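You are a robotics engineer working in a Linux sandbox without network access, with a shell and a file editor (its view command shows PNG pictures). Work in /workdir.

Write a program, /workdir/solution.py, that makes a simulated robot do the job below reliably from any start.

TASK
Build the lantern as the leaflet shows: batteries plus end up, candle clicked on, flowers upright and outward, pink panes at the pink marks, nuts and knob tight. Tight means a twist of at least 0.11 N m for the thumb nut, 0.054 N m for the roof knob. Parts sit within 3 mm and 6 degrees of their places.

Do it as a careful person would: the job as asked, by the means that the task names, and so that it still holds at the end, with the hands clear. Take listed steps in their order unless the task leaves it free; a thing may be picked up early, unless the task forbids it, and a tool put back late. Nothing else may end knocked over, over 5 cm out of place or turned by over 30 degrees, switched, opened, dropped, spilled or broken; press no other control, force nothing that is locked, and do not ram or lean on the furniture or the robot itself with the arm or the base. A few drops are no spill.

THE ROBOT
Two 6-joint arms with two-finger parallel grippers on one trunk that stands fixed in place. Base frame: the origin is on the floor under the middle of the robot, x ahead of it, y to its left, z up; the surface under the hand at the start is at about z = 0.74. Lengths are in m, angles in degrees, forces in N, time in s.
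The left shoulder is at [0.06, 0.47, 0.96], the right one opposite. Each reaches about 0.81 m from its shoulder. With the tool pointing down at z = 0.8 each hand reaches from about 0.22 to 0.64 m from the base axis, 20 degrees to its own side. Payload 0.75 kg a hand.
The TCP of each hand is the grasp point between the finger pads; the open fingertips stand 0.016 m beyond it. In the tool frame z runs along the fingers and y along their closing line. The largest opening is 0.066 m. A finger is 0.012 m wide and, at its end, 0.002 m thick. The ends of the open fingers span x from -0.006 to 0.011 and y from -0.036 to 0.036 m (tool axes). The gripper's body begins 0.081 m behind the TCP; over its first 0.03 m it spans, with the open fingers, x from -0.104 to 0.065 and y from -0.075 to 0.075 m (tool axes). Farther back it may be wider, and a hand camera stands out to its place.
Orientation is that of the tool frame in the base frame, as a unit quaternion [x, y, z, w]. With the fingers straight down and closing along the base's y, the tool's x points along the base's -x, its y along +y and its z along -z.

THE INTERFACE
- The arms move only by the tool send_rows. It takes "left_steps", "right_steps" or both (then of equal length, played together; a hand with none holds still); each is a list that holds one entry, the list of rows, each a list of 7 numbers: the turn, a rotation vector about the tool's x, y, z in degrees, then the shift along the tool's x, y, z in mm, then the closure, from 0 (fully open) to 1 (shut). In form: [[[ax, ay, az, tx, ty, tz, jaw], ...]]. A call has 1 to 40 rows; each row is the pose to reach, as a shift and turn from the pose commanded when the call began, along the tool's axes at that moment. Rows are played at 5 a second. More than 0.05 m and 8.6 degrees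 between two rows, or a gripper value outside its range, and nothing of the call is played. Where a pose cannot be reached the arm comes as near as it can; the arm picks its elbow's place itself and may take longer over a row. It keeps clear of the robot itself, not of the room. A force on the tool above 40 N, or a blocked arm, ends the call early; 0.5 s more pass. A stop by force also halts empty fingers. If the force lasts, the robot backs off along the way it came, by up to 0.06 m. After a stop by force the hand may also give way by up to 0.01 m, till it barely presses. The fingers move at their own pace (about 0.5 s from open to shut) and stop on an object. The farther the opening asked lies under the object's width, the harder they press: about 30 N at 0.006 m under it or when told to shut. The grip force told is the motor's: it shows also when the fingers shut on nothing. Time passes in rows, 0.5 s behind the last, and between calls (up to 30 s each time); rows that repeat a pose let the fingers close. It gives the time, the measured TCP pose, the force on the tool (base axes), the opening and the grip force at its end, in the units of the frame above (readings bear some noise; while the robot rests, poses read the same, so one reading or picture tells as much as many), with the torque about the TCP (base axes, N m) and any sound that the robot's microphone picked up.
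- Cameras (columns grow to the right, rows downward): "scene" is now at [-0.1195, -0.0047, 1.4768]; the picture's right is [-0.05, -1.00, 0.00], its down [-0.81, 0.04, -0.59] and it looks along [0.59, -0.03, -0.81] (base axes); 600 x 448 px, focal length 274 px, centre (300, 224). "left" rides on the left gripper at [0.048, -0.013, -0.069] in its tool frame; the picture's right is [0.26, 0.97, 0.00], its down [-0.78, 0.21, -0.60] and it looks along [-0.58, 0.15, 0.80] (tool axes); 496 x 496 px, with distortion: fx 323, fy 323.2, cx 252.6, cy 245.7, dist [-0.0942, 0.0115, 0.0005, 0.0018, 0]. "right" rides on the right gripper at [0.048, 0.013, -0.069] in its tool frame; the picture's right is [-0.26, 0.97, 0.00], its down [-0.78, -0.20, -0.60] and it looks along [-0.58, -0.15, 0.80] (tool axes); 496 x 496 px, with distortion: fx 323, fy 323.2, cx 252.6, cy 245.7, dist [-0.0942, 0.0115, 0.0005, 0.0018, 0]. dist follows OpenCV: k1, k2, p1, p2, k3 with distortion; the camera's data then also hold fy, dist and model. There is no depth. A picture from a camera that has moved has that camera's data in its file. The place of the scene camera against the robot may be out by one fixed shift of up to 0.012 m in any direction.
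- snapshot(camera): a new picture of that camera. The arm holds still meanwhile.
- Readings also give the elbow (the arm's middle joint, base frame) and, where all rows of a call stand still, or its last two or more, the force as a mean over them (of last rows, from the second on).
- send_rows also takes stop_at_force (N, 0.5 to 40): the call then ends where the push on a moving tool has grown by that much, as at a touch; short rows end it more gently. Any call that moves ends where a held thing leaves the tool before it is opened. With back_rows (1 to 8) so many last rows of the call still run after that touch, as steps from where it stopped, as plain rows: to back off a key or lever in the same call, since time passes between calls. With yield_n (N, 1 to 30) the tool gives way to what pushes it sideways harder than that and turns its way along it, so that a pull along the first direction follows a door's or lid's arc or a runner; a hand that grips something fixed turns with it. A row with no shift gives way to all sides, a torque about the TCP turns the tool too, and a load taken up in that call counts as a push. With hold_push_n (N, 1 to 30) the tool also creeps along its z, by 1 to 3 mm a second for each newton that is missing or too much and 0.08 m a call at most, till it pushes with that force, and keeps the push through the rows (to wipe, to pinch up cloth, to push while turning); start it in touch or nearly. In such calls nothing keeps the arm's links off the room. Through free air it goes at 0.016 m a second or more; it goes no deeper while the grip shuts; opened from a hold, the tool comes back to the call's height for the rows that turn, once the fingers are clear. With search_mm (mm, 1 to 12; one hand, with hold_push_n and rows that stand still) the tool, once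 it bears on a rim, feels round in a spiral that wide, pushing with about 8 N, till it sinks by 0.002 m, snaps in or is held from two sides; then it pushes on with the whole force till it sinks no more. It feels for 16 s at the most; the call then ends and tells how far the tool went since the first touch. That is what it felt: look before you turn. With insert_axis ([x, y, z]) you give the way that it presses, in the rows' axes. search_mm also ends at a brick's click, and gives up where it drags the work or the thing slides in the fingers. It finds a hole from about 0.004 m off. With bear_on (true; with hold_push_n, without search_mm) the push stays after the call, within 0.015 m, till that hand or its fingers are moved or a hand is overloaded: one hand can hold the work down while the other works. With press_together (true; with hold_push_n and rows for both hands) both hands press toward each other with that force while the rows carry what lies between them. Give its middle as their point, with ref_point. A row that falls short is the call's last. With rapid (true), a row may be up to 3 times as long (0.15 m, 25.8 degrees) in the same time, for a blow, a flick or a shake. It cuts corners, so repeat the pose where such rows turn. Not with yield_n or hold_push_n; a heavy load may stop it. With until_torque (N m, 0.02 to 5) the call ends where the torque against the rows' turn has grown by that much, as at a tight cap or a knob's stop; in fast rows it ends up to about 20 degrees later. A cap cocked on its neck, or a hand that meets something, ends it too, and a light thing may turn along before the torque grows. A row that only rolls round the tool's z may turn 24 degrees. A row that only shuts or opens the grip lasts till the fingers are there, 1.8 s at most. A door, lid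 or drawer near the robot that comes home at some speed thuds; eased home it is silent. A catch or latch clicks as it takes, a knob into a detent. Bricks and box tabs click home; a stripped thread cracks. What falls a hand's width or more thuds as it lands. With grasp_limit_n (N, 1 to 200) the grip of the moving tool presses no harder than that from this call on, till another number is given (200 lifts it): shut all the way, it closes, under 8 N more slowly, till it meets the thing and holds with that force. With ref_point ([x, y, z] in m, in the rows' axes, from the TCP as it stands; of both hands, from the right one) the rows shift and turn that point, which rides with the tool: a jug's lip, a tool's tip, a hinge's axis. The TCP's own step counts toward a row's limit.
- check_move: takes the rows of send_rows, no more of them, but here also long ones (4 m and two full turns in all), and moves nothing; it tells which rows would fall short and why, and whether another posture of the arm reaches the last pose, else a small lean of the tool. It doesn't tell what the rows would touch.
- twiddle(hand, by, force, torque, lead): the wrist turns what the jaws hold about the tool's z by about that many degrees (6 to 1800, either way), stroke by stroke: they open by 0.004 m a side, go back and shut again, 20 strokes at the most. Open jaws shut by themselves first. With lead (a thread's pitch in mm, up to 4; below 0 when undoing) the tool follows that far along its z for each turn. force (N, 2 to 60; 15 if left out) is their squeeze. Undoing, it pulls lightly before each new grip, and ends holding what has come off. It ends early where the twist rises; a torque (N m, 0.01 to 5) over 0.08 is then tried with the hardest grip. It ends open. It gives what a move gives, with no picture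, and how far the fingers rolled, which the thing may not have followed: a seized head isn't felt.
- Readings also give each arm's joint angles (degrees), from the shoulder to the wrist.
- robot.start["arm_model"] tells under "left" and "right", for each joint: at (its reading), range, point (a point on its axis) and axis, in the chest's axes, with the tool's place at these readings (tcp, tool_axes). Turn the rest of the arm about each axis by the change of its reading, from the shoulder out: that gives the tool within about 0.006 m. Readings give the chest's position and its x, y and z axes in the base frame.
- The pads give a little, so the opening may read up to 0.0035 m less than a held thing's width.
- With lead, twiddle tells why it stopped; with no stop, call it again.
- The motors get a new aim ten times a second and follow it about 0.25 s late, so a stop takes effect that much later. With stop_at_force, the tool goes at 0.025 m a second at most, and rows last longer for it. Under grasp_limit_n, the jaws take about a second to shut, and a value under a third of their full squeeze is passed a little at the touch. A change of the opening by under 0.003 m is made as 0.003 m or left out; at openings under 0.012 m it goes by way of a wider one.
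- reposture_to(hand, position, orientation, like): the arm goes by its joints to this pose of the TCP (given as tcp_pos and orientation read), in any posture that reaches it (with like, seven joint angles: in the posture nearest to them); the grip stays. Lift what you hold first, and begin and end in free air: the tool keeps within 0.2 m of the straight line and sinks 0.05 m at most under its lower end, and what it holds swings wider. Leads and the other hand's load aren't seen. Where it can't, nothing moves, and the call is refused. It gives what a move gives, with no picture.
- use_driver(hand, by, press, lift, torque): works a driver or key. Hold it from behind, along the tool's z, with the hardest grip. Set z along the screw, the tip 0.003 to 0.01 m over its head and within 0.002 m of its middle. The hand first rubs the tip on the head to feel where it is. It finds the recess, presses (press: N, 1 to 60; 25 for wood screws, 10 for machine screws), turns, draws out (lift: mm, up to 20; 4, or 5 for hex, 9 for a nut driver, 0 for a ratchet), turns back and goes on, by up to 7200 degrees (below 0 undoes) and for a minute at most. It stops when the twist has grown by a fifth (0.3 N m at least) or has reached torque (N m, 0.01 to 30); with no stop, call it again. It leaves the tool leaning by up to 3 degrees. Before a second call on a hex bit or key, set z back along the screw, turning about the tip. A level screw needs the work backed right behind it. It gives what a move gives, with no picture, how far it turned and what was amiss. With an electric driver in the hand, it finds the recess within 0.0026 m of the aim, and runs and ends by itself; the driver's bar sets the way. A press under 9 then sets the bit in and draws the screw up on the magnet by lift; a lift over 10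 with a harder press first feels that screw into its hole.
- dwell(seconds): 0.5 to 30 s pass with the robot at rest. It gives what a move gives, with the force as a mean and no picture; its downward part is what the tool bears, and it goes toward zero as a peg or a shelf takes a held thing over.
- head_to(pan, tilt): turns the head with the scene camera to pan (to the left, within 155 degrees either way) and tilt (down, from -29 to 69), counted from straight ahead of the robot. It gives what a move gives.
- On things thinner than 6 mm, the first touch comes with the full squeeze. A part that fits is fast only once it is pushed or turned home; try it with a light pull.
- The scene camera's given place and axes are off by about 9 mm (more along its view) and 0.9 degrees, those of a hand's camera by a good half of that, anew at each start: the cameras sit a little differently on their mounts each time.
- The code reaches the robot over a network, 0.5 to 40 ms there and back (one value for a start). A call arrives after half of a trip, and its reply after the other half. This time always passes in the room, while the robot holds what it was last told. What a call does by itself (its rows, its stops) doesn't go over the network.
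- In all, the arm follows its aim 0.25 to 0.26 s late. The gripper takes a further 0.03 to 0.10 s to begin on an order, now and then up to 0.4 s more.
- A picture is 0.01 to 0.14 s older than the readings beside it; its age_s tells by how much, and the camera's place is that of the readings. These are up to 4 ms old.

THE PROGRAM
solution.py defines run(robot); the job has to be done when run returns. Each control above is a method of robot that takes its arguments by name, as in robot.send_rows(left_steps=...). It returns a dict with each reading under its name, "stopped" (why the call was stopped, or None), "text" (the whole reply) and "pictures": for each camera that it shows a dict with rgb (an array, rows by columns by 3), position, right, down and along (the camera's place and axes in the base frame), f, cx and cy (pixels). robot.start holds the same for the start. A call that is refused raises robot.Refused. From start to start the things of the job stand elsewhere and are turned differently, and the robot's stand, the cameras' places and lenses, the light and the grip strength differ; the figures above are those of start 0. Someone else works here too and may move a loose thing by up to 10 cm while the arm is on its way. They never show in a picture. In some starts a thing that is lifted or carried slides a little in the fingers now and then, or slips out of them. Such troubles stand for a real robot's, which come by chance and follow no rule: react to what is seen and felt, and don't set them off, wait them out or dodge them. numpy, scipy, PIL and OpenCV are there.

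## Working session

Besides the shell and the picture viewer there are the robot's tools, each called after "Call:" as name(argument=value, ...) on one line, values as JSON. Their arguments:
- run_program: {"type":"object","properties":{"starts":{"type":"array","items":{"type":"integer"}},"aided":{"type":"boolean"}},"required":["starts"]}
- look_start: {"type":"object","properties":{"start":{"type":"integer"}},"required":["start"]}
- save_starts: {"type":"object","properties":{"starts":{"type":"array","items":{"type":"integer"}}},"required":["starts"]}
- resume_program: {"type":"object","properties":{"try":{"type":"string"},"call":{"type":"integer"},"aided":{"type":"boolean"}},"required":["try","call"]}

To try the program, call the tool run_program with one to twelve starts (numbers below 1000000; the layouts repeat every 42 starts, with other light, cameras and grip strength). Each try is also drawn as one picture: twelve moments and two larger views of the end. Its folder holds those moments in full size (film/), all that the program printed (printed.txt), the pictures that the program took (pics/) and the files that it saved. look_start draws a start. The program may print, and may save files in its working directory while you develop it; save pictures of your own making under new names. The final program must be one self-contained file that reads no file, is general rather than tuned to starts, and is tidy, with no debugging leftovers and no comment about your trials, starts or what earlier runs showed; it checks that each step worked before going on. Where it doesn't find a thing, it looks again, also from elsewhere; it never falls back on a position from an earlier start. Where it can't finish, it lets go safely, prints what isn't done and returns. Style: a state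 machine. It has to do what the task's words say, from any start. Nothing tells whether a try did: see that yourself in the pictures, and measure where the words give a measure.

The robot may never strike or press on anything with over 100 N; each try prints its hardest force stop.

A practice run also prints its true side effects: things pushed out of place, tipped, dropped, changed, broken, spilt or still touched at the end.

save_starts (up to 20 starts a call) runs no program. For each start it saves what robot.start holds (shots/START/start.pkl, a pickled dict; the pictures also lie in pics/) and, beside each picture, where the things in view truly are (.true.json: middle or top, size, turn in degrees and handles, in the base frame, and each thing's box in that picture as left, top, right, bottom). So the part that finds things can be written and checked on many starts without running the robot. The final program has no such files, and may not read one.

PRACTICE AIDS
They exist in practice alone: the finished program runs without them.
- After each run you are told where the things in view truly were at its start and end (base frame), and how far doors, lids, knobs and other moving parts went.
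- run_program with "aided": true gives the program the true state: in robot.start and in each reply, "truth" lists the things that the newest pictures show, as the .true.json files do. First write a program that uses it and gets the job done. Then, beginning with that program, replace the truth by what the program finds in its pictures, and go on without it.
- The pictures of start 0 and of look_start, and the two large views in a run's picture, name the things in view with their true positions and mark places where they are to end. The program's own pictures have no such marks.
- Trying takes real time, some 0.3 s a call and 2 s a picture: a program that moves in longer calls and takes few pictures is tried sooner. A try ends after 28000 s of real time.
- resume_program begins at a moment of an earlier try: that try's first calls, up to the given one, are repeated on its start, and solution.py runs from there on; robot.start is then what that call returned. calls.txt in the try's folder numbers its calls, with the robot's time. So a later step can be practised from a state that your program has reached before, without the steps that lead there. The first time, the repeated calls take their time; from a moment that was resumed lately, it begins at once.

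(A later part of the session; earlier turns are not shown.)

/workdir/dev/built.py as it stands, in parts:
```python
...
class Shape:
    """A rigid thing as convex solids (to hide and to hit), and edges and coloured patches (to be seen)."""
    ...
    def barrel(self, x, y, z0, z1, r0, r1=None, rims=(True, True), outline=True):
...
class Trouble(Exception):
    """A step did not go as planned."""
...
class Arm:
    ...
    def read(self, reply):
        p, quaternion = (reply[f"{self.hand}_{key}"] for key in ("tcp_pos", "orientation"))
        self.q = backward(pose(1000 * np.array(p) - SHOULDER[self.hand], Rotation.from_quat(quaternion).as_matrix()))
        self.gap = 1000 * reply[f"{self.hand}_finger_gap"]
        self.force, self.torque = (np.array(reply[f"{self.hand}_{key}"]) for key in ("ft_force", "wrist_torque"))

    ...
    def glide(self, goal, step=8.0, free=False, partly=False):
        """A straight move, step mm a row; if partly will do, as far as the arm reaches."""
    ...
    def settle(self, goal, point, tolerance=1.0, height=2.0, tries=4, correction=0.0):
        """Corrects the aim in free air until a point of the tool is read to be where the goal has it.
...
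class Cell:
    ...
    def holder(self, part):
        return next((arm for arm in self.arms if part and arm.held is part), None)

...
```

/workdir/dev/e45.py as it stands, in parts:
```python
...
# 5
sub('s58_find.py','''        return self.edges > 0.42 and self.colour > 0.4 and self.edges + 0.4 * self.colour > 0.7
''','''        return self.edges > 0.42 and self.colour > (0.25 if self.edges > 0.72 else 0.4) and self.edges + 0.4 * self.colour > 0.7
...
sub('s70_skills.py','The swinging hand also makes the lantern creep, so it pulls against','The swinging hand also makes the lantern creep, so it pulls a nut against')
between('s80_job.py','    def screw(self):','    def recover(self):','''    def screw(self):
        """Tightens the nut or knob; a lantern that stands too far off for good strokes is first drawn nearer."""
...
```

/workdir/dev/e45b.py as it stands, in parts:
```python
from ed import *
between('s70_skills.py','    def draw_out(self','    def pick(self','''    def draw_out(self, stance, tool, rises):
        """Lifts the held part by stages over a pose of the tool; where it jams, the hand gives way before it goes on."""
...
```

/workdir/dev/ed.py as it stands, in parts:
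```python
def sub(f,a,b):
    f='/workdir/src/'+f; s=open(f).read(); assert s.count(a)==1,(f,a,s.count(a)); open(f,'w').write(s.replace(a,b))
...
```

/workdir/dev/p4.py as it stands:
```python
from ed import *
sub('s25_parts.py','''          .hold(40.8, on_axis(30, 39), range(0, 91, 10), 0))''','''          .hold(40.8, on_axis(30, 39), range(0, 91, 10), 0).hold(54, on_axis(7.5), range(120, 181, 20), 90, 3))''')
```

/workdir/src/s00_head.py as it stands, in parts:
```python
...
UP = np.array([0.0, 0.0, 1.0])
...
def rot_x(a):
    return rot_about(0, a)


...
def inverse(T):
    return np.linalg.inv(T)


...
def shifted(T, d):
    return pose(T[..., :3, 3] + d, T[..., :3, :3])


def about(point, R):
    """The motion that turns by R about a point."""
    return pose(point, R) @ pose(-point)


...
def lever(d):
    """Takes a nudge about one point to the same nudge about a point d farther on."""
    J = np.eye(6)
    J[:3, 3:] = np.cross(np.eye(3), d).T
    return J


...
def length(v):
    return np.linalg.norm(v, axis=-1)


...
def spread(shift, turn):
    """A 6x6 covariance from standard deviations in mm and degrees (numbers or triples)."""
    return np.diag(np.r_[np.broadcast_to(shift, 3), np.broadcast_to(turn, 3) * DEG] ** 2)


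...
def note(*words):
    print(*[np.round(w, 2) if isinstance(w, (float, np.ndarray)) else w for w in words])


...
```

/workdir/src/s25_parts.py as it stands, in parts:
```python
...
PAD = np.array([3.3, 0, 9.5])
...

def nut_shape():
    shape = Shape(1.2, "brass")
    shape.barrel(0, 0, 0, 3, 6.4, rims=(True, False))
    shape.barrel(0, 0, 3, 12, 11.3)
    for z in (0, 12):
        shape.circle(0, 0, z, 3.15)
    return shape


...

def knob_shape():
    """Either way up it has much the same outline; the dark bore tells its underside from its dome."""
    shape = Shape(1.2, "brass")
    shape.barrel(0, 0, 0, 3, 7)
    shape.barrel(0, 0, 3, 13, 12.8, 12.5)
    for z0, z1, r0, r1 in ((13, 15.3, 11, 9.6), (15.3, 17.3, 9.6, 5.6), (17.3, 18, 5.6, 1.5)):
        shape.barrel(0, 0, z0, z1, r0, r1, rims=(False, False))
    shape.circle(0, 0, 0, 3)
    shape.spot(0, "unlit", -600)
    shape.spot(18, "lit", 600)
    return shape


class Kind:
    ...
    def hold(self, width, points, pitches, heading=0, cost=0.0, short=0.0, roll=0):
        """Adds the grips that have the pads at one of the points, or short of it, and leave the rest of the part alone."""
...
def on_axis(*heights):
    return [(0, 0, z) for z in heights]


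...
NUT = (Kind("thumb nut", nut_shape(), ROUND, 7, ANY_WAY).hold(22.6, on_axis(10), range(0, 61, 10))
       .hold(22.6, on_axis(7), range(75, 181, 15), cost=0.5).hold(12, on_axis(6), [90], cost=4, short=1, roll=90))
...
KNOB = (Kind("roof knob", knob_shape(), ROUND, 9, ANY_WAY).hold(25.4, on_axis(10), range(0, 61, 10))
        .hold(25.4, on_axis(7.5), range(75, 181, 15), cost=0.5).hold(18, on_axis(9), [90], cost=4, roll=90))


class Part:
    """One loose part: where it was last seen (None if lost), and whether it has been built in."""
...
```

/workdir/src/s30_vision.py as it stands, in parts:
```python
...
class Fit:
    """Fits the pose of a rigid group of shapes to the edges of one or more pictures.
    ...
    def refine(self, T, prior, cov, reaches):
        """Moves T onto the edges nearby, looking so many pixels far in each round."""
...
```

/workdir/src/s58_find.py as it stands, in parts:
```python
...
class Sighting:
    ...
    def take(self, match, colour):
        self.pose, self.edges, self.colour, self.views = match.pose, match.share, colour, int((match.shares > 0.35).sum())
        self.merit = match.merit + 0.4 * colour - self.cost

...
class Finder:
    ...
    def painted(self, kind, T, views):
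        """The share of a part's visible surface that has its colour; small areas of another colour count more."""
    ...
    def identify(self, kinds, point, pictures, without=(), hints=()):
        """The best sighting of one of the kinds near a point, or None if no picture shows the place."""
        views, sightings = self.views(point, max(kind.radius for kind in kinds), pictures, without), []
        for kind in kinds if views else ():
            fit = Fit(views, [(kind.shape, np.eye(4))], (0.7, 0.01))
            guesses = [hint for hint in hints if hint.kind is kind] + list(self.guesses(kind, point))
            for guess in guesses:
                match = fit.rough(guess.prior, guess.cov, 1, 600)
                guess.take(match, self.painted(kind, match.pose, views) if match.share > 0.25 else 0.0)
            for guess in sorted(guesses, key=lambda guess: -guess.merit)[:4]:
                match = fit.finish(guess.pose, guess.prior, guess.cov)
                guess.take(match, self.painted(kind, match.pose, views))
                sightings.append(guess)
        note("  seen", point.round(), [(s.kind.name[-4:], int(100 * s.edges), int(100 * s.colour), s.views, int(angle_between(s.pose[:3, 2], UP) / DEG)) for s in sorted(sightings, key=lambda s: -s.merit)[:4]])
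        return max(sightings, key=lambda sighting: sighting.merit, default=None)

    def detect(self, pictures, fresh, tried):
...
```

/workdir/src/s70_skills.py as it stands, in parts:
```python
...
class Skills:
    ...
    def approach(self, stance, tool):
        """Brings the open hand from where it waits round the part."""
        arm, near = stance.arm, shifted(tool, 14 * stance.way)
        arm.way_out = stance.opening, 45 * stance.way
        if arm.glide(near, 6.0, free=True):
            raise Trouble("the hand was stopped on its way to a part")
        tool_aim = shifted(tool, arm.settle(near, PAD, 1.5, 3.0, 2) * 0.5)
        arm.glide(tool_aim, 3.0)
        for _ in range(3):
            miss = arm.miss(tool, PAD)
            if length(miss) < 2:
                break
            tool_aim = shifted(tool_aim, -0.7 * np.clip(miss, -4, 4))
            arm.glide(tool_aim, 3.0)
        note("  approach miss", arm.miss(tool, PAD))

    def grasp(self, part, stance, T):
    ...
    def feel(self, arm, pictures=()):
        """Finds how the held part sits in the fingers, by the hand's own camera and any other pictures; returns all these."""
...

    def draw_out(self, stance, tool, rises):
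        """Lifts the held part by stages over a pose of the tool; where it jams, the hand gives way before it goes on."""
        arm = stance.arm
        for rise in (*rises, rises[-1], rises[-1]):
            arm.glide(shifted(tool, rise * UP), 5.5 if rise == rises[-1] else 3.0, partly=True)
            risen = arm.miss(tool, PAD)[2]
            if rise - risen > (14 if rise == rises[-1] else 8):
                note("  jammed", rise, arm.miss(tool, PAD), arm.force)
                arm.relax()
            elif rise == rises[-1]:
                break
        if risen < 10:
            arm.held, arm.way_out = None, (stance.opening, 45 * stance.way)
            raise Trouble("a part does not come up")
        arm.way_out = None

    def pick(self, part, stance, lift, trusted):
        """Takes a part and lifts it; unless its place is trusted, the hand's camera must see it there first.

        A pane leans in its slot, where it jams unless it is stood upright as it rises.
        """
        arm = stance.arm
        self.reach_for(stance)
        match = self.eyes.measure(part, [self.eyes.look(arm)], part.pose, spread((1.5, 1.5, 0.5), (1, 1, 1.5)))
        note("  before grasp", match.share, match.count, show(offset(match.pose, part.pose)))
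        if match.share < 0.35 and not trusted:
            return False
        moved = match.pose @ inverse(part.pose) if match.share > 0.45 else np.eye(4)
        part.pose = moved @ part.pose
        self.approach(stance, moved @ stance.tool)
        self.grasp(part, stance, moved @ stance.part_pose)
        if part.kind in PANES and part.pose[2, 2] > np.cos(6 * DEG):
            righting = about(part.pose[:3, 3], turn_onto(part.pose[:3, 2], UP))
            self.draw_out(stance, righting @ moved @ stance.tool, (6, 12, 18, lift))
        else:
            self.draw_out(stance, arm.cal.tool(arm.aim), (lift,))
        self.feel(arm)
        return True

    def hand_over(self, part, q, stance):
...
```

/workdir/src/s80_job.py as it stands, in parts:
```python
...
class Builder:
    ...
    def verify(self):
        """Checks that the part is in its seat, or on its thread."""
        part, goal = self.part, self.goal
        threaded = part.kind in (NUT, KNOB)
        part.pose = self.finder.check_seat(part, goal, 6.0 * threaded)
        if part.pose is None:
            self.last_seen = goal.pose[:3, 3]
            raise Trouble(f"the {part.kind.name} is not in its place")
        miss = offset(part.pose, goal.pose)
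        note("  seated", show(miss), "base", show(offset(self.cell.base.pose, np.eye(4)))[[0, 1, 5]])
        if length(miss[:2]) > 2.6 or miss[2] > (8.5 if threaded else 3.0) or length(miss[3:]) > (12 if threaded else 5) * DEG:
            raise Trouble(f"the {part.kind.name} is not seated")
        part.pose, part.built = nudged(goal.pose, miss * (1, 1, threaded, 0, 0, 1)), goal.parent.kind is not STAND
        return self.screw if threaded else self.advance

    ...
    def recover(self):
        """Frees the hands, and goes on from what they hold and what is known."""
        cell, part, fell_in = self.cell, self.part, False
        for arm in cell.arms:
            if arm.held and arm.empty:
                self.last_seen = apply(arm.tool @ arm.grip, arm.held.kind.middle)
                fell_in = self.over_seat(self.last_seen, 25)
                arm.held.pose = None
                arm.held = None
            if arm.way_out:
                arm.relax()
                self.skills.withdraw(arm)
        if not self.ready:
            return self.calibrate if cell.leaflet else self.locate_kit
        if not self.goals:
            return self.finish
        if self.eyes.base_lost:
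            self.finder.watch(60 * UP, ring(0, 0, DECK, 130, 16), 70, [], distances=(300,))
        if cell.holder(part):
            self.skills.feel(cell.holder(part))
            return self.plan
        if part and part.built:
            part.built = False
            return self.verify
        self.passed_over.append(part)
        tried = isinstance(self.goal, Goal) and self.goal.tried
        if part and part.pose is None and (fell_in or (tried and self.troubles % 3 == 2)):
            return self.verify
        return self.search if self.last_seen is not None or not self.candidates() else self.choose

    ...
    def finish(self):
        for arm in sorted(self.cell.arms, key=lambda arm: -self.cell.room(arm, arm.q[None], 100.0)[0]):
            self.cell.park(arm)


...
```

```bash
cd /workdir; sed -n 10,30p runs/046_start205/printed.txt | grep -n tery | cut -c1-160;  sed -n 72,300p runs/046_start205/printed.txt | cut -c1-150 | awk 'NR<22 || /Trouble|search|inspect|choose/ || /tery., [5-9]/'
```

```text
13:  seen [ -36. -140.    7.] [('tery', 78, 87, 3, 0), ('tery', 75, 21, 3, 179), ('tery', 27, 63, 1, 89), ('tery', 24, 53, 1, 89)]
14:  seen [-200. -208.    7.] [('tery', 32, 64, 1, 12), ('tery', 33, 61, 1, 13), ('tery', 30, 54, 1, 0), ('tery', 33, 43, 1, 89)]
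15:  seen [-252. -276.   -4.] [('tery', 36, 33, 1, 90), ('tery', 36, 33, 1, 90), ('tery', 37, 9, 1, 89), ('tery', 29, 21, 0, 89)]
16:  seen [-196.  332.    7.] [('tery', 56, 38, 3, 90), ('tery', 55, 34, 3, 90), ('tery', 52, 36, 2, 90), ('tery', 53, 34, 2, 90)]
17:  seen [-196.  360.    7.] [('tery', 55, 41, 3, 90), ('tery', 57, 36, 3, 89), ('tery', 54, 42, 3, 90), ('tery', 38, 29, 2, 90)]
21:[52] inspect battery holder
  seated [ 0.07  0.01 -0.37  0.01 -0.27  0.  ] base [0.08 0.   0.02]
[124] advance battery
[124] choose 
  time 281 cpu 35
[124] inspect battery
  seen [-198.  355.    6.] [('tery', 45, 35, 1, 87), ('tery', 25, 32, 1, 177), ('tery', 24, 27, 1, 89), ('tery', 24, 22, 0, 89)]
Trouble: the battery is not where it was
[132] recover battery
[132] search battery
  seen [-196.  356.    7.] [('tery', 29, 34, 2, 89), ('tery', 30, 26, 0, 89), ('tery', 21, 33, 1, 177), ('tery', 11, 24, 0, 90)]
  seen [-196.  312.    7.] [('tery', 30, 36, 2, 89), ('tery', 28, 26, 2, 89), ('tery', 20, 15, 0, 90), ('tery', 16, 15, 0, 0)]
  seen [-196.  284.    7.] [('tery', 28, 36, 2, 89), ('tery', 28, 28, 2, 89), ('tery', 16, 31, 0, 179), ('tery', 17, 24, 0, 90)]
  seen [108. 376.   7.] [('tery', 41, 0, 1, 19), ('tery', 26, 34, 0, 89), ('tery', 29, 14, 0, 7), ('tery', 31, 0, 0, 32)]
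  seen [-192.  384.    7.] [('tery', 25, 32, 0, 89), ('tery', 24, 15, 0, 90), ('tery', 25, 6, 0, 89), ('tery', 24, 0, 0, 90)]
  seen [-204.  124.    7.] [('tery', 31, 0, 0, 89), ('tery', 30, 0, 0, 90), ('tery', 32, 0, 0, 6), ('tery', 19, 0, 0, 89)]
  seen [-204.   68.    7.] [('tery', 40, 0, 1, 6), ('tery', 34, 0, 0, 90), ('tery', 34, 0, 0, 89), ('tery', 26, 0, 0, 0)]
  seen [-204.   96.    7.] [('tery', 37, 0, 1, 6), ('tery', 32, 0, 0, 89), ('tery', 32, 0, 0, 90), ('tery', 20, 0, 0, 90)]
  seen [-196.  340.    7.] [('tery', 29, 35, 0, 89), ('tery', 30, 32, 1, 90), ('tery', 19, 37, 0, 89), ('tery', 17, 12, 1, 1)]
  seen [-196.  368.    7.] [('tery', 29, 33, 2, 89), ('tery', 26, 28, 1, 89), ('tery', 16, 23, 0, 90), ('tery', 19, 0, 0, 90)]
  seen [104. 180.   7.] [('tery', 64, 0, 1, 89), ('tery', 64, 0, 1, 89), ('tery', 64, 0, 1, 89), ('tery', 62, 0, 1, 90)]
  seen [104. 104.   7.] [('tery', 63, 0, 1, 90), ('tery', 62, 0, 1, 90), ('tery', 60, 0, 1, 89), ('tery', 62, 0, 1, 89)]
  seen [104. 252.   7.] [('tery', 50, 0, 1, 90), ('tery', 50, 0, 1, 90), ('tery', 44, 0, 1, 89), ('tery', 39, 0, 1, 89)]
  seen [104.  76.   7.] [('tery', 52, 0, 1, 90), ('tery', 44, 0, 1, 89), ('tery', 14, 0, 0, 89), ('tery', 0, 0, 0, 89)]
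  seen [-132. -388.    7.] [('tery', 85, 0, 1, 90), ('tery', 68, 6, 1, 90), ('tery', 31, 0, 0, 90), ('tery', 26, 0, 0, 89)]
  seen [108. 156.   7.] [('tery', 43, 0, 2, 89), ('tery', 40, 0, 2, 90), ('tery', 8, 33, 0, 5), ('tery', 0, 0, 0, 179)]
  seen [104. 352.   7.] [('tery', 31, 30, 1, 89), ('tery', 34, 0, 1, 90), ('tery', 17, 18, 0, 89), ('tery', 6, 32, 0, 0)]
  seen [208. 364.  -4.] [('tery', 53, 0, 2, 89), ('tery', 24, 0, 0, 89), ('tery', 10, 0, 0, 89), ('tery', 10, 0, 0, 90)]
  seen [112.  60.   7.] [('tery', 58, 0, 1, 89), ('tery', 30, 0, 0, 90), ('tery', 26, 3, 0, 0), ('tery', 28, 0, 0, 179)]
  seen [112. -16.   7.] [('tery', 54, 0, 1, 89), ('tery', 52, 1, 1, 90), ('tery', 31, 17, 0, 0), ('tery', 30, 17, 0, 1)]
  seen [160. 232.  -4.] [('tery', 80, 0, 1, 89), ('tery', 7, 50, 0, 89), ('tery', 16, 4, 0, 0), ('tery', 14, 14, 0, 90)]
  seen [-196.  268.    7.] [('tery', 50, 33, 3, 90), ('tery', 44, 35, 2, 90), ('tery', 42, 12, 2, 89), ('tery', 45, 0, 2, 89)]
  seen [ 64. 388.   7.] [('tery', 19, 2, 0, 90), ('tery', 19, 2, 0, 89), ('tery', 19, 2, 0, 90), ('tery', 5, 0, 0, 89)]
  seen [112. 204.   7.] [('tery', 19, 45, 0, 19), ('tery', 9, 6, 0, 0), ('tery', 4, 10, 0, 89), ('tery', 4, 0, 0, 90)]
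  seen [-196.  268.    7.] [('tery', 50, 33, 3, 90), ('tery', 44, 35, 2, 90), ('tery', 42, 12, 2, 89), ('tery', 45, 0, 2, 89)]
  seen [112. 204.   7.] [('tery', 19, 45, 0, 19), ('tery', 9, 6, 0, 0), ('tery', 4, 10, 0, 89), ('tery', 4, 0, 0, 90)]
  seen [108. 348.   7.] [('tery', 40, 23, 1, 89), ('tery', 27, 11, 0, 90), ('tery', 32, 0, 1, 90), ('tery', 7, 10, 0, 179)]
  seen [-196.  268.    7.] [('tery', 50, 33, 3, 90), ('tery', 44, 35, 2, 90), ('tery', 42, 12, 2, 89), ('tery', 45, 0, 2, 89)]
  seen [196. 344.  -4.] [('tery', 65, 0, 2, 90), ('tery', 51, 0, 1, 90), ('tery', 41, 0, 3, 90), ('tery', 37, 0, 2, 90)]
  seen [-196.  268.    7.] [('tery', 50, 33, 3, 90), ('tery', 44, 35, 2, 90), ('tery', 42, 12, 2, 89), ('tery', 45, 0, 2, 89)]
  seen [196. 344.  -4.] [('tery', 61, 0, 3, 90), ('tery', 55, 0, 3, 89), ('tery', 37, 0, 1, 90), ('tery', 27, 0, 0, 90)]
  seen [-196.  268.    7.] [('tery', 50, 33, 3, 90), ('tery', 44, 35, 2, 90), ('tery', 42, 12, 2, 89), ('tery', 45, 0, 2, 89)]
  seen [-196.  268.    7.] [('tery', 50, 33, 3, 90), ('tery', 44, 35, 2, 90), ('tery', 42, 12, 2, 89), ('tery', 45, 0, 2, 89)]
  seen [-196.  268.    7.] [('tery', 50, 33, 3, 90), ('tery', 44, 35, 2, 90), ('tery', 42, 12, 2, 89), ('tery', 45, 0, 2, 89)]
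  seen [-252.   20.   -4.] [('tery', 32, 30, 0, 89), ('tery', 34, 0, 1, 90), ('tery', 34, 0, 1, 89), ('tery', 7, 0, 0, 89)]
  seen [-252.   48.   -4.] [('tery', 34, 0, 1, 90), ('tery', 34, 0, 1, 89), ('tery', 6, 9, 0, 89), ('tery', 8, 0, 0, 89)]
  seen [-252.   -8.   -4.] [('tery', 34, 0, 0, 90), ('tery', 34, 0, 0, 89), ('tery', 6, 20, 0, 89), ('tery', 6, 0, 0, 89)]
  seen [-252.  -44.   -4.] [('tery', 33, 0, 0, 89), ('tery', 33, 0, 0, 90), ('tery', 33, 0, 0, 90), ('tery', 6, 19, 0, 89)]
  searched 26 28 ['battery']
[221] choose battery
Trouble: found no battery
[221] search battery
  seen [-212. -252.   -4.] [('tery', 66, 80, 1, 0), ('tery', 59, 77, 1, 89), ('tery', 59, 77, 1, 89), ('tery', 58, 81, 1, 89)]
  seen [-216. -224.   -4.] [('tery', 65, 80, 1, 0), ('tery', 65, 82, 1, 2), ('tery', 58, 83, 1, 90), ('tery', 59, 75, 1, 90)]
  seen [-208. -280.   -4.] [('tery', 49, 61, 1, 90), ('tery', 42, 62, 1, 90), ('tery', 53, 0, 1, 89), ('tery', 50, 0, 1, 89)]
  seen [ 112. -320.    7.] [('tery', 24, 0, 1, 90), ('tery', 22, 0, 0, 89), ('tery', 22, 0, 0, 90), ('tery', 7, 2, 0, 4)]
  seen [-196.  300.    7.] [('tery', 52, 38, 2, 90), ('tery', 37, 40, 2, 90), ('tery', 32, 34, 0, 90), ('tery', 29, 34, 1, 178)]
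  seen [-196.  328.    7.] [('tery', 56, 39, 3, 89), ('tery', 54, 40, 3, 89), ('tery', 27, 45, 1, 90), ('tery', 29, 34, 1, 178)]
  seen [-132.   24.    7.] [('tery', 53, 3, 3, 90), ('tery', 53, 3, 3, 89), ('tery', 27, 39, 1, 90), ('tery', 35, 3, 2, 90)]
  seen [-196.  300.    7.] [('tery', 52, 38, 2, 90), ('tery', 37, 40, 2, 90), ('tery', 32, 34, 0, 90), ('tery', 29, 34, 1, 178)]
  seen [-196.  328.    7.] [('tery', 51, 34, 2, 90), ('tery', 50, 33, 2, 89), ('tery', 50, 34, 2, 89), ('tery', 25, 36, 1, 177)]
  seen [-196.  356.    7.] [('tery', 55, 33, 3, 90), ('tery', 55, 33, 3, 90), ('tery', 46, 35, 2, 90), ('tery', 40, 9, 2, 90)]
  seen [-132.  -28.    7.] [('tery', 82, 0, 2, 89), ('tery', 56, 5, 3, 90), ('tery', 45, 0, 2, 90), ('tery', 40, 0, 2, 89)]
  seen [ 112. -340.    7.] [('tery', 24, 0, 0, 90), ('tery', 24, 0, 0, 89), ('tery', 5, 0, 0, 89), ('tery', 4, 5, 0, 3)]
  seen [ 112. -252.    7.] [('tery', 32, 5, 1, 90), ('tery', 32, 1, 1, 89), ('tery', 11, 0, 0, 89), ('tery', 7, 0, 0, 89)]
  seen [ 112. -296.    7.] [('tery', 24, 0, 0, 89), ('tery', 23, 0, 0, 90), ('tery', 12, 13, 0, 179), ('tery', 9, 0, 0, 0)]
  seen [-196.  304.    7.] [('tery', 52, 38, 2, 90), ('tery', 37, 40, 2, 90), ('tery', 31, 34, 0, 89), ('tery', 29, 34, 1, 178)]
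  seen [-196.  332.    7.] [('tery', 50, 34, 2, 89), ('tery', 46, 34, 2, 90), ('tery', 40, 33, 1, 89), ('tery', 25, 17, 1, 2)]
  seen [-132.  -28.    7.] [('tery', 94, 0, 1, 89), ('tery', 50, 0, 2, 89), ('tery', 43, 0, 1, 0), ('tery', 45, 0, 1, 179)]
  seen [ 112. -296.    7.] [('tery', 24, 0, 0, 89), ('tery', 23, 0, 0, 90), ('tery', 12, 13, 0, 179), ('tery', 9, 0, 0, 0)]
  seen [-196.  304.    7.] [('tery', 59, 38, 3, 89), ('tery', 51, 39, 3, 89), ('tery', 31, 37, 1, 90), ('tery', 29, 37, 0, 89)]
  seen [-196.  332.    7.] [('tery', 53, 39, 3, 90), ('tery', 52, 35, 2, 89), ('tery', 31, 37, 1, 90), ('tery', 24, 37, 0, 90)]
  seen [-196.  360.    7.] [('tery', 52, 39, 2, 90), ('tery', 52, 39, 2, 90), ('tery', 47, 10, 2, 89), ('tery', 28, 35, 0, 90)]
  seen [112. -96.   7.] [('tery', 13, 42, 0, 90), ('tery', 20, 0, 0, 89), ('tery', 19, 0, 0, 89), ('tery', 7, 6, 0, 89)]
  seen [-132.   28.    7.] [('tery', 89, 0, 2, 89), ('tery', 41, 39, 2, 90), ('tery', 54, 4, 3, 89), ('tery', 55, 5, 2, 90)]
  seen [ 112. -300.    7.] [('tery', 23, 1, 0, 89), ('tery', 23, 0, 0, 90), ('tery', 9, 6, 0, 0), ('tery', 8, 0, 0, 89)]
  seen [ 112. -316.    7.] [('tery', 23, 0, 0, 90), ('tery', 23, 0, 0, 89), ('tery', 8, 0, 0, 89), ('tery', 8, 0, 0, 89)]
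  seen [-132.   28.    7.] [('tery', 54, 14, 3, 90), ('tery', 41, 38, 2, 89), ('tery', 54, 0, 3, 89), ('tery', 48, 5, 2, 90)]
  seen [ 112. -288.    7.] [('tery', 28, 0, 0, 90), ('tery', 23, 0, 0, 89), ('tery', 23, 0, 0, 90), ('tery', 8, 0, 0, 89)]
  seen [-196.  304.    7.] [('tery', 59, 38, 3, 89), ('tery', 51, 39, 3, 89), ('tery', 31, 37, 1, 90), ('tery', 29, 37, 0, 89)]
  seen [-196.  332.    7.] [('tery', 53, 39, 3, 90), ('tery', 52, 35, 2, 89), ('tery', 31, 37, 1, 90), ('tery', 24, 37, 0, 90)]
  seen [-132.   28.    7.] [('tery', 54, 14, 3, 90), ('tery', 41, 38, 2, 89), ('tery', 54, 0, 3, 89), ('tery', 48, 5, 2, 90)]
  seen [-196.  304.    7.] [('tery', 59, 38, 3, 89), ('tery', 51, 39, 3, 89), ('tery', 31, 37, 1, 90), ('tery', 29, 37, 0, 89)]
  seen [-196.  332.    7.] [('tery', 53, 39, 3, 90), ('tery', 52, 35, 2, 89), ('tery', 31, 37, 1, 90), ('tery', 24, 37, 0, 90)]
  seen [ 112. -304.    7.] [('tery', 23, 0, 0, 90), ('tery', 23, 0, 0, 90), ('tery', 8, 0, 0, 89), ('tery', 8, 0, 0, 90)]
  seen [-196.  304.    7.] [('tery', 59, 38, 3, 89), ('tery', 51, 39, 3, 89), ('tery', 31, 37, 1, 90), ('tery', 29, 37, 0, 89)]
  seen [-196.  332.    7.] [('tery', 53, 39, 3, 90), ('tery', 52, 35, 2, 89), ('tery', 31, 37, 1, 90), ('tery', 24, 37, 0, 90)]
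  searched 26 30 ['battery']
[343] choose battery
Trouble: found no battery
[343] search battery
  seen [-216. -228.   -4.] [('tery', 63, 79, 2, 0), ('tery', 61, 75, 2, 1), ('tery', 61, 19, 2, 179), ('tery', 37, 64, 1, 12)]
  searched 6 6 []
[367] choose battery
[367] inspect battery
  seen [-215. -230.   14.] [('tery', 62, 75, 2, 0), ('tery', 61, 70, 2, 0), ('tery', 63, 71, 2, 0), ('tery', 60, 17, 2, 179)]
[400] choose 
[400] inspect candle
```

```bash
cd /workdir/dev; cat ed.py; python - <<'E'
from ed import *
sub('s25_parts.py','''def nut_shape():
    shape = Shape(1.2, "brass")
    shape.barrel(0, 0, 0, 3, 6.4, rims=(True, False))
    shape.barrel(0, 0, 3, 12, 11.3)
''','''def nut_shape(body=True):
    """Without its body's edges, what is left tells one end from the other."""
    shape = Shape(1.2 if body else 0.6, "brass")
    shape.barrel(0, 0, 0, 3, 6.4, rims=(True, not body))
    shape.barrel(0, 0, 3, 12, 11.3, rims=(body, body), outline=body)
''')
sub('s25_parts.py','''def knob_shape():
    """Either way up it has much the same outline; the dark bore tells its underside from its dome."""
    shape = Shape(1.2, "brass")
    shape.barrel(0, 0, 0, 3, 7)
    shape.barrel(0, 0, 3, 13, 12.8, 12.5)
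''','''def knob_shape(body=True):
    """Like a nut with a dome on it; the dark bore marks its underside."""
    shape = Shape(1.2 if body else 0.6, "brass")
    shape.barrel(0, 0, 0, 3, 7)
    shape.barrel(0, 0, 3, 13, 12.8, 12.5, rims=(body, body), outline=body)
''')
sub('s25_parts.py','''.hold(18, on_axis(9), [90], cost=4, roll=90))
''','''.hold(18, on_axis(9), [90], cost=4, roll=90))
ENDS = {NUT: nut_shape(False), KNOB: knob_shape(False)}
END_OVER_END = {NUT: about(7.5 * UP, rot_x(np.pi)), KNOB: about(8 * UP, rot_x(np.pi))}
''')
s=open('/workdir/src/s30_vision.py').read()
s+='''

def turned_round(kind, T, views):
    """A nut or knob has much the same outline either way round: the match of the other way if its ends bear that out, else None."""
    if kind not in ENDS:
        return None
    J = lever(-T[:3, :3] @ kind.middle)
    fit, cov = Fit(views, [(kind.shape, np.eye(4))], (0.7, 0.01)), J @ spread(0.7, 2) @ J.T
    matches = [fit.finish(P, P, cov) for P in (T, T @ END_OVER_END[kind])]
    ends = Fit(views, [(ENDS[kind], np.eye(4))], (0.25, 0.0))
    own, other = (ends.refine(match.pose, match.pose, spread(0.05, 0.05), (1.6, 1.6)).share for match in matches)
    note("  ends", own, other)
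    return matches[1] if other > max(0.33, own + 0.15) else None
'''
open('/workdir/src/s30_vision.py','w').write(s)
sub('s58_find.py','''        return max(sightings, key=lambda sighting: sighting.merit, default=None)
''','''        best = max(sightings, key=lambda sighting: sighting.merit, default=None)
        match = best and best.edges > 0.35 and turned_round(best.kind, best.pose, views)
        if match:
            best.take(match, self.painted(best.kind, match.pose, views))
        return best
''')
sub('s70_skills.py','''        tool_aim = shifted(tool, arm.settle(near, PAD, 1.5, 3.0, 2) * 0.5)
        arm.glide(tool_aim, 3.0)
        for _ in range(3):
            miss = arm.miss(tool, PAD)
            if length(miss) < 2:
                break
            tool_aim = shifted(tool_aim, -0.7 * np.clip(miss, -4, 4))
            arm.glide(tool_aim, 3.0)
        note("  approach miss", arm.miss(tool, PAD))
''','''        aim = shifted(tool, arm.settle(near, PAD, 1.5, 3.0, 2) * 0.5)
        for _ in range(4):
            stopped, miss = arm.glide(aim, 3.0), arm.miss(tool, PAD)
            if stopped or length(miss) < 2:
                break
            aim = shifted(aim, -0.7 * np.clip(miss, -4, 4))
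        note("  approach miss", miss)
        if stopped and length(miss) > 4:
            raise Trouble("the hand does not get round the part")
''')
sub('s70_skills.py','''    def draw_out(self, stance, tool, rises):''','''    def examine(self, arm):
        """Finds how the held part sits in the fingers, and which way round."""
        views = [(p, p.camera, p.hands) for p in self.feel(arm)]
        match = turned_round(arm.held.kind, arm.tool @ arm.grip, views)
        if match:
            arm.grip = inverse(arm.tool) @ match.pose

    def draw_out(self, stance, tool, rises):''')
sub('s70_skills.py','''        self.feel(arm)
        return True
''','''        self.examine(arm)
        return True
''')
sub('s80_job.py','''            self.skills.feel(cell.holder(part))
''','''            self.skills.examine(cell.holder(part))
''')
sub('s80_job.py','''        if length(miss[:2]) > 2.6 or miss[2] >''','''        if part.kind is NUT and miss[2] < -1.5:
            part.pose = part.pose @ END_OVER_END[NUT]
            raise Trouble("the thumb nut lies upside down on the frame")
        if length(miss[:2]) > 2.6 or miss[2] >''')
E
grep -n "def about" -A4 ../src/s00_head.py ../src/s10*.py; cat ../src/s57_eyes.py
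```

```text
def sub(f,a,b):
    f='/workdir/src/'+f; s=open(f).read(); assert s.count(a)==1,(f,a,s.count(a)); open(f,'w').write(s.replace(a,b))
def between(f,a,z,b):
    f='/workdir/src/'+f; s=open(f).read(); i=s.index(a); j=s.index(z,i); open(f,'w').write(s[:i]+b+s[j:])
../src/s00_head.py:81:def about(point, R):
../src/s00_head.py-82-    """The motion that turns by R about a point."""
../src/s00_head.py-83-    return pose(point, R) @ pose(-point)
../src/s00_head.py-84-
../src/s00_head.py-85-
from s55_cell import *


# ---------------------------------------------------------------- looking with the hands' cameras

def base_doubt(shift, turn):
    """The covariance of the unknowns that comes from the base alone, for a move in mm and degrees."""
    return np.diag(np.r_[np.zeros(36), shift, shift, turn * DEG] ** 2)


class Eyes:
    """Takes pictures, and by them keeps both arms' calibration and the base's place up to date (a Kalman filter)."""

    def __init__(self, cell):
        self.cell = cell
        self.cov = np.diag(np.r_[Calibration.DOUBT, Calibration.DOUBT, 0, 0, 0] ** 2) + base_doubt(3, 1.5)
        self.looks, self.misses = dict.fromkeys(HANDS, 0), 0
        self.mats = dict.fromkeys(HANDS, np.array([125.0, 135, 145]))

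    def columns(self, arm):
        return slice(0, 18) if arm.hand == "left" else slice(18, 36)

    @property
    def base_lost(self):
        """Whether the last pictures that should have shown the base did not."""
        return self.misses > 1

    def disturb(self, shift=2.0):
        """The base lies loose on the mat, and may have been moved."""
        self.cov += base_doubt(shift, 0.5 * shift)

    def update(self, H, S, found, info):
        """Takes in a fit whose prior S came from the unknowns by H; without info only the estimate moves."""
        gain = self.cov @ H.T @ np.linalg.inv(S)
        x = gain @ found
        if info is not None:
            self.cov = self.cov - gain @ (S - np.linalg.inv(np.linalg.inv(S) + info)) @ gain.T
            self.cov = (self.cov + self.cov.T) / 2
        for arm in self.cell.arms:
            arm.cal.adjust(x[self.columns(arm)])
        self.move_base(x[36:])

    def move_base(self, x):
        """Shifts the base and all that is built on it by x[:2], and turns it by x[2]."""
        move = nudged(self.cell.base.pose, np.r_[x[:2], 0, 0, 0, x[2]]) @ inverse(self.cell.base.pose)
        for part in self.cell.parts:
            if part.built:
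                part.pose = move @ part.pose

    def see_fingers(self, arm, picture):
        """The fingers' edges tell where the camera sits on the tool."""
        H = np.zeros((6, 39))
        H[:, self.columns(arm)][:, 12:] = -lever(-arm.cal.mount[:3, 3])
        S = H @ self.cov @ H.T + spread(0.3, 0.02)
        match = Fit([(picture, arm.cal.mount, [])], [(finger_edges(arm.gap), np.eye(4))]).solve(np.eye(4), S)
        if match.share > 0.55:
            self.update(H, S, offset(match.pose, np.eye(4)), match.info)

    def match_landmark(self, arm, picture, landmark, cov):
        """Fits "base", "racks" or the whole "kit" in the camera's frame; returns the match, and H and S for an update."""
        cell, C = self.cell, arm.cal.camera(arm.q)
        group = {"racks": [cell.racks], "base": [(p.shape, p.pose) for p in cell.parts if p.built and p.kind in (BASE, FRAME)],
                 "kit": [cell.racks] + [(p.shape, p.pose) for p in cell.parts if p.pose is not None and not cell.holder(p)]}[landmark]
        back = inverse(C)
        H = np.zeros((6, 39))
        H[:, self.columns(arm)] = -arm.cal.slopes(arm.q)
        if landmark == "base":
            H[:, 36:] = lever(C[:3, 3] - cell.base.pose[:3, 3])[:, [0, 1, 5]]
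        H = turned(back[:3, :3]) @ H
        S = H @ cov @ H.T + spread(0.35, 0.09) * (25 if landmark == "kit" else 1)
        others = [t for t in cell.things() if t is not cell.ground and all(t[1] is not T for _, T in group)]
        others += [t for a in cell.arms for t in cell.burden(a)]
        fit = Fit([(picture, np.eye(4), [(s, back @ T) for s, T in others])], [(s, back @ T) for s, T in group])
        return fit.solve(np.eye(4), S, 12 if np.trace(S[:3, :3]) > 100 else 3), H, S

    def see_landmark(self, arm, picture, landmark, doubt=0.0, least=0.42):
        """Fits a landmark, with a doubt added to that of the unknowns.

        Returns the share of edges found, or None if too few are in sight; from a share of least on, the fit is taken in.
        """
        cell, cov = self.cell, self.cov + doubt
        for rough in (True, False):
            match, H, S = self.match_landmark(arm, picture, landmark, cov)
            if match.count < (60 if np.trace(S[:3, :3]) < 100 else 200):
                return None
            if match.share < least:
                return match.share
            found, camera = offset(match.pose, np.eye(4)), arm.cal.camera(arm.q) @ inverse(match.pose)
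            rough, base = rough and length(found[3:]) > DEG, cell.base.pose
            self.cov = cov
            self.update(H, S, found, None if rough else match.info)
            if not rough:
                picture.camera = cell.base.pose @ inverse(base) @ camera if landmark == "base" else camera
                return match.share

    def find_base(self, arm, picture):
        """Looks for a base that is not where it was, ever farther off and at ever greater turns; returns the share of edges found, or 0."""
        base, camera = self.cell.base, arm.cal.camera(arm.q)
        before = base.pose
        tries = [(8, 0, 0, 0), (35, 0, 0, 0)] + [(20, 0, 0, turn) for turn in (-9, 9, -18, 18)]
        tries += [(25, *move) for move in itertools.product((0, -70, 70), (0, -70, 70), (0, -15, 15, -30, 30))] * self.base_lost
        for shift, x, y, turn in tries:
            self.move_base(np.array([x, y, turn * DEG]))
            match = self.match_landmark(arm, picture, "base", self.cov + base_doubt(shift, 3))[0]
            if match.count > 200 and match.share > 0.36:
                self.move_base(offset(camera @ match.pose @ inverse(camera) @ base.pose, base.pose)[[0, 1, 5]])
                share = self.see_landmark(arm, picture, "base", base_doubt(3, 1.5), 0.55) or 0
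                if share > 0.55:
                    return share
            self.move_base(offset(before, base.pose)[[0, 1, 5]])
        return 0.0

    def look(self, arm, picture=None):
        """Takes a picture with an arm's camera and finds where it was taken from."""
        cell = self.cell
        picture = picture or cell.snapshot(arm.hand)
        if not arm.held and self.looks[arm.hand] < 5:
            self.see_fingers(arm, picture)
        columns = np.arange(39)[self.columns(arm)]
        self.cov[columns[6:12], columns[6:12]] += (0.008 * DEG) ** 2
        picture.camera = arm.cal.camera(arm.q)
        picture.hands = [t for a in cell.arms for t in cell.burden(a, cell.parts)]
        shares = picture.shares
        if self.looks[arm.hand] < 3:
            shares["kit"] = self.see_landmark(arm, picture, "kit")
        if self.looks[arm.hand] or (shares["kit"] or 0) > 0.42:
            shares.update((landmark, self.see_landmark(arm, picture, landmark)) for landmark in ("racks", "base"))
        if shares.get("base") is not None:
            if shares["base"] < 0.42:
                shares["base"] = max(shares["base"], self.find_base(arm, picture))
            self.misses = 0 if shares["base"] > 0.42 else self.misses + int(shares["base"] < 0.25)
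        self.looks[arm.hand] += int((shares.get("base") or 0) > 0.5)
        picture.mat = self.see_mat(arm, picture)
        return picture

    def see_mat(self, arm, picture):
        """The colour of the bare mat, in this picture if it shows enough of it."""
        x, y = combinations(np.arange(MAT[0] + 15, MAT[1] - 10, 20), np.arange(MAT[2] + 15, MAT[3] - 10, 20))
        points = np.c_[x, y, 0 * x + 1]
        points = points[picture.shows(points, self.cell.things() + [t for arm in self.cell.arms for t in self.cell.burden(arm)], -0.5)]
        if len(points) > 40:
            self.mats[arm.hand] = np.median(picture.colours(points), axis=0)
        return self.mats[arm.hand]

    def viewpoints(self, arm, target, points, distances, elevation, avoid, seen_through, reserved):
        """Free postures from which the camera, aimed at the target, sees most points, not along the lines to avoid."""
        cell = self.cell
        heading, dip, roll, distance = combinations(np.arange(0, 360, 20) * DEG, np.arange(10, 90, 12) * DEG,
                                                    np.arange(0, 360, 30) * DEG, distances)
        R = aimed(heading, np.pi / 2 - dip, roll)
        sight = R[..., 2]
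        cameras = pose(target - distance[:, None] * sight, R @ rot_x(-14 * DEG))
        q = arm.cal.joints(cameras @ inverse(arm.cal.mount))
        cost = 2.5 * np.abs(dip - elevation * DEG) + 0.25 * np.abs(q - arm.aim).sum(1) + 0.002 * distance
        for line in avoid:
            cost += 3 * np.abs(sight @ unit(line)) ** 2
        order = np.flatnonzero(joint_room(q) > 3 * DEG)
        order = order[np.argsort(cost[order])]
        things, found = cell.things(seen_through) + cell.burden(arm.partner, seen_through), []
        for batch in np.array_split(order, len(order) // 40 + 1):
            if not len(batch) or len(found) > 100 or (len(found) > 5 and cost[batch[0]] > min(found)[0]):
                break
            for k in batch[cell.room(arm, q[batch], 22.0, reserved) >= 22]:
                eye, Q = cameras[k, :3, 3], apply(inverse(cameras[k]), points)
                hidden = np.abs(Q[:, :2]).max(1) > 0.75 * Q[:, 2]
                for shape, T in things + [(arm.shape, arm.cal.tool(q[k])), (FOREARM_SHAPE, arm.cal.forearm(q[k]))]:
                    hidden |= shape.hides(apply(inverse(T), eye), apply(inverse(T), points - 2 * sight[k]))
                found.append((cost[k] + 8 * hidden.mean(), k))
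        return [q[k] for _, k in sorted(found)]

    def watch(self, arm, target, points, elevation=30, avoid=(), seen_through=(), distances=(160, 210, 270), reserved=()):
        """Takes a picture of the points from a good place, if the hand is free and finds one."""
        if arm.held:
            return None
        self.cell.open_hand(arm, WIDEST)
        postures = self.viewpoints(arm, np.asarray(target, float), np.asarray(points, float), distances, elevation, avoid, seen_through, reserved)
        for q in postures[:2] + postures[2:20:4]:
            if self.cell.try_going(arm, q):
                return self.look(arm)
        return None

    def base_marks(self):
        return apply(self.cell.base.pose, np.vstack([square(0, 0, DECK + 1, 150, 150), ring(0, 0, DECK + 1, 70, 4)]))

    def measure(self, part, pictures, prior, cov, keep=3):
        """Fits a part's pose to pictures."""
        others = [thing for thing in self.cell.things([part]) if thing is not self.cell.ground]
        slack = 0.3, 1 / length(np.ptp(part.shape.skin, axis=0))
        return Fit([(p, p.camera, others + p.hands) for p in pictures], [(part.shape, np.eye(4))], slack).solve(prior, cov, keep)
```

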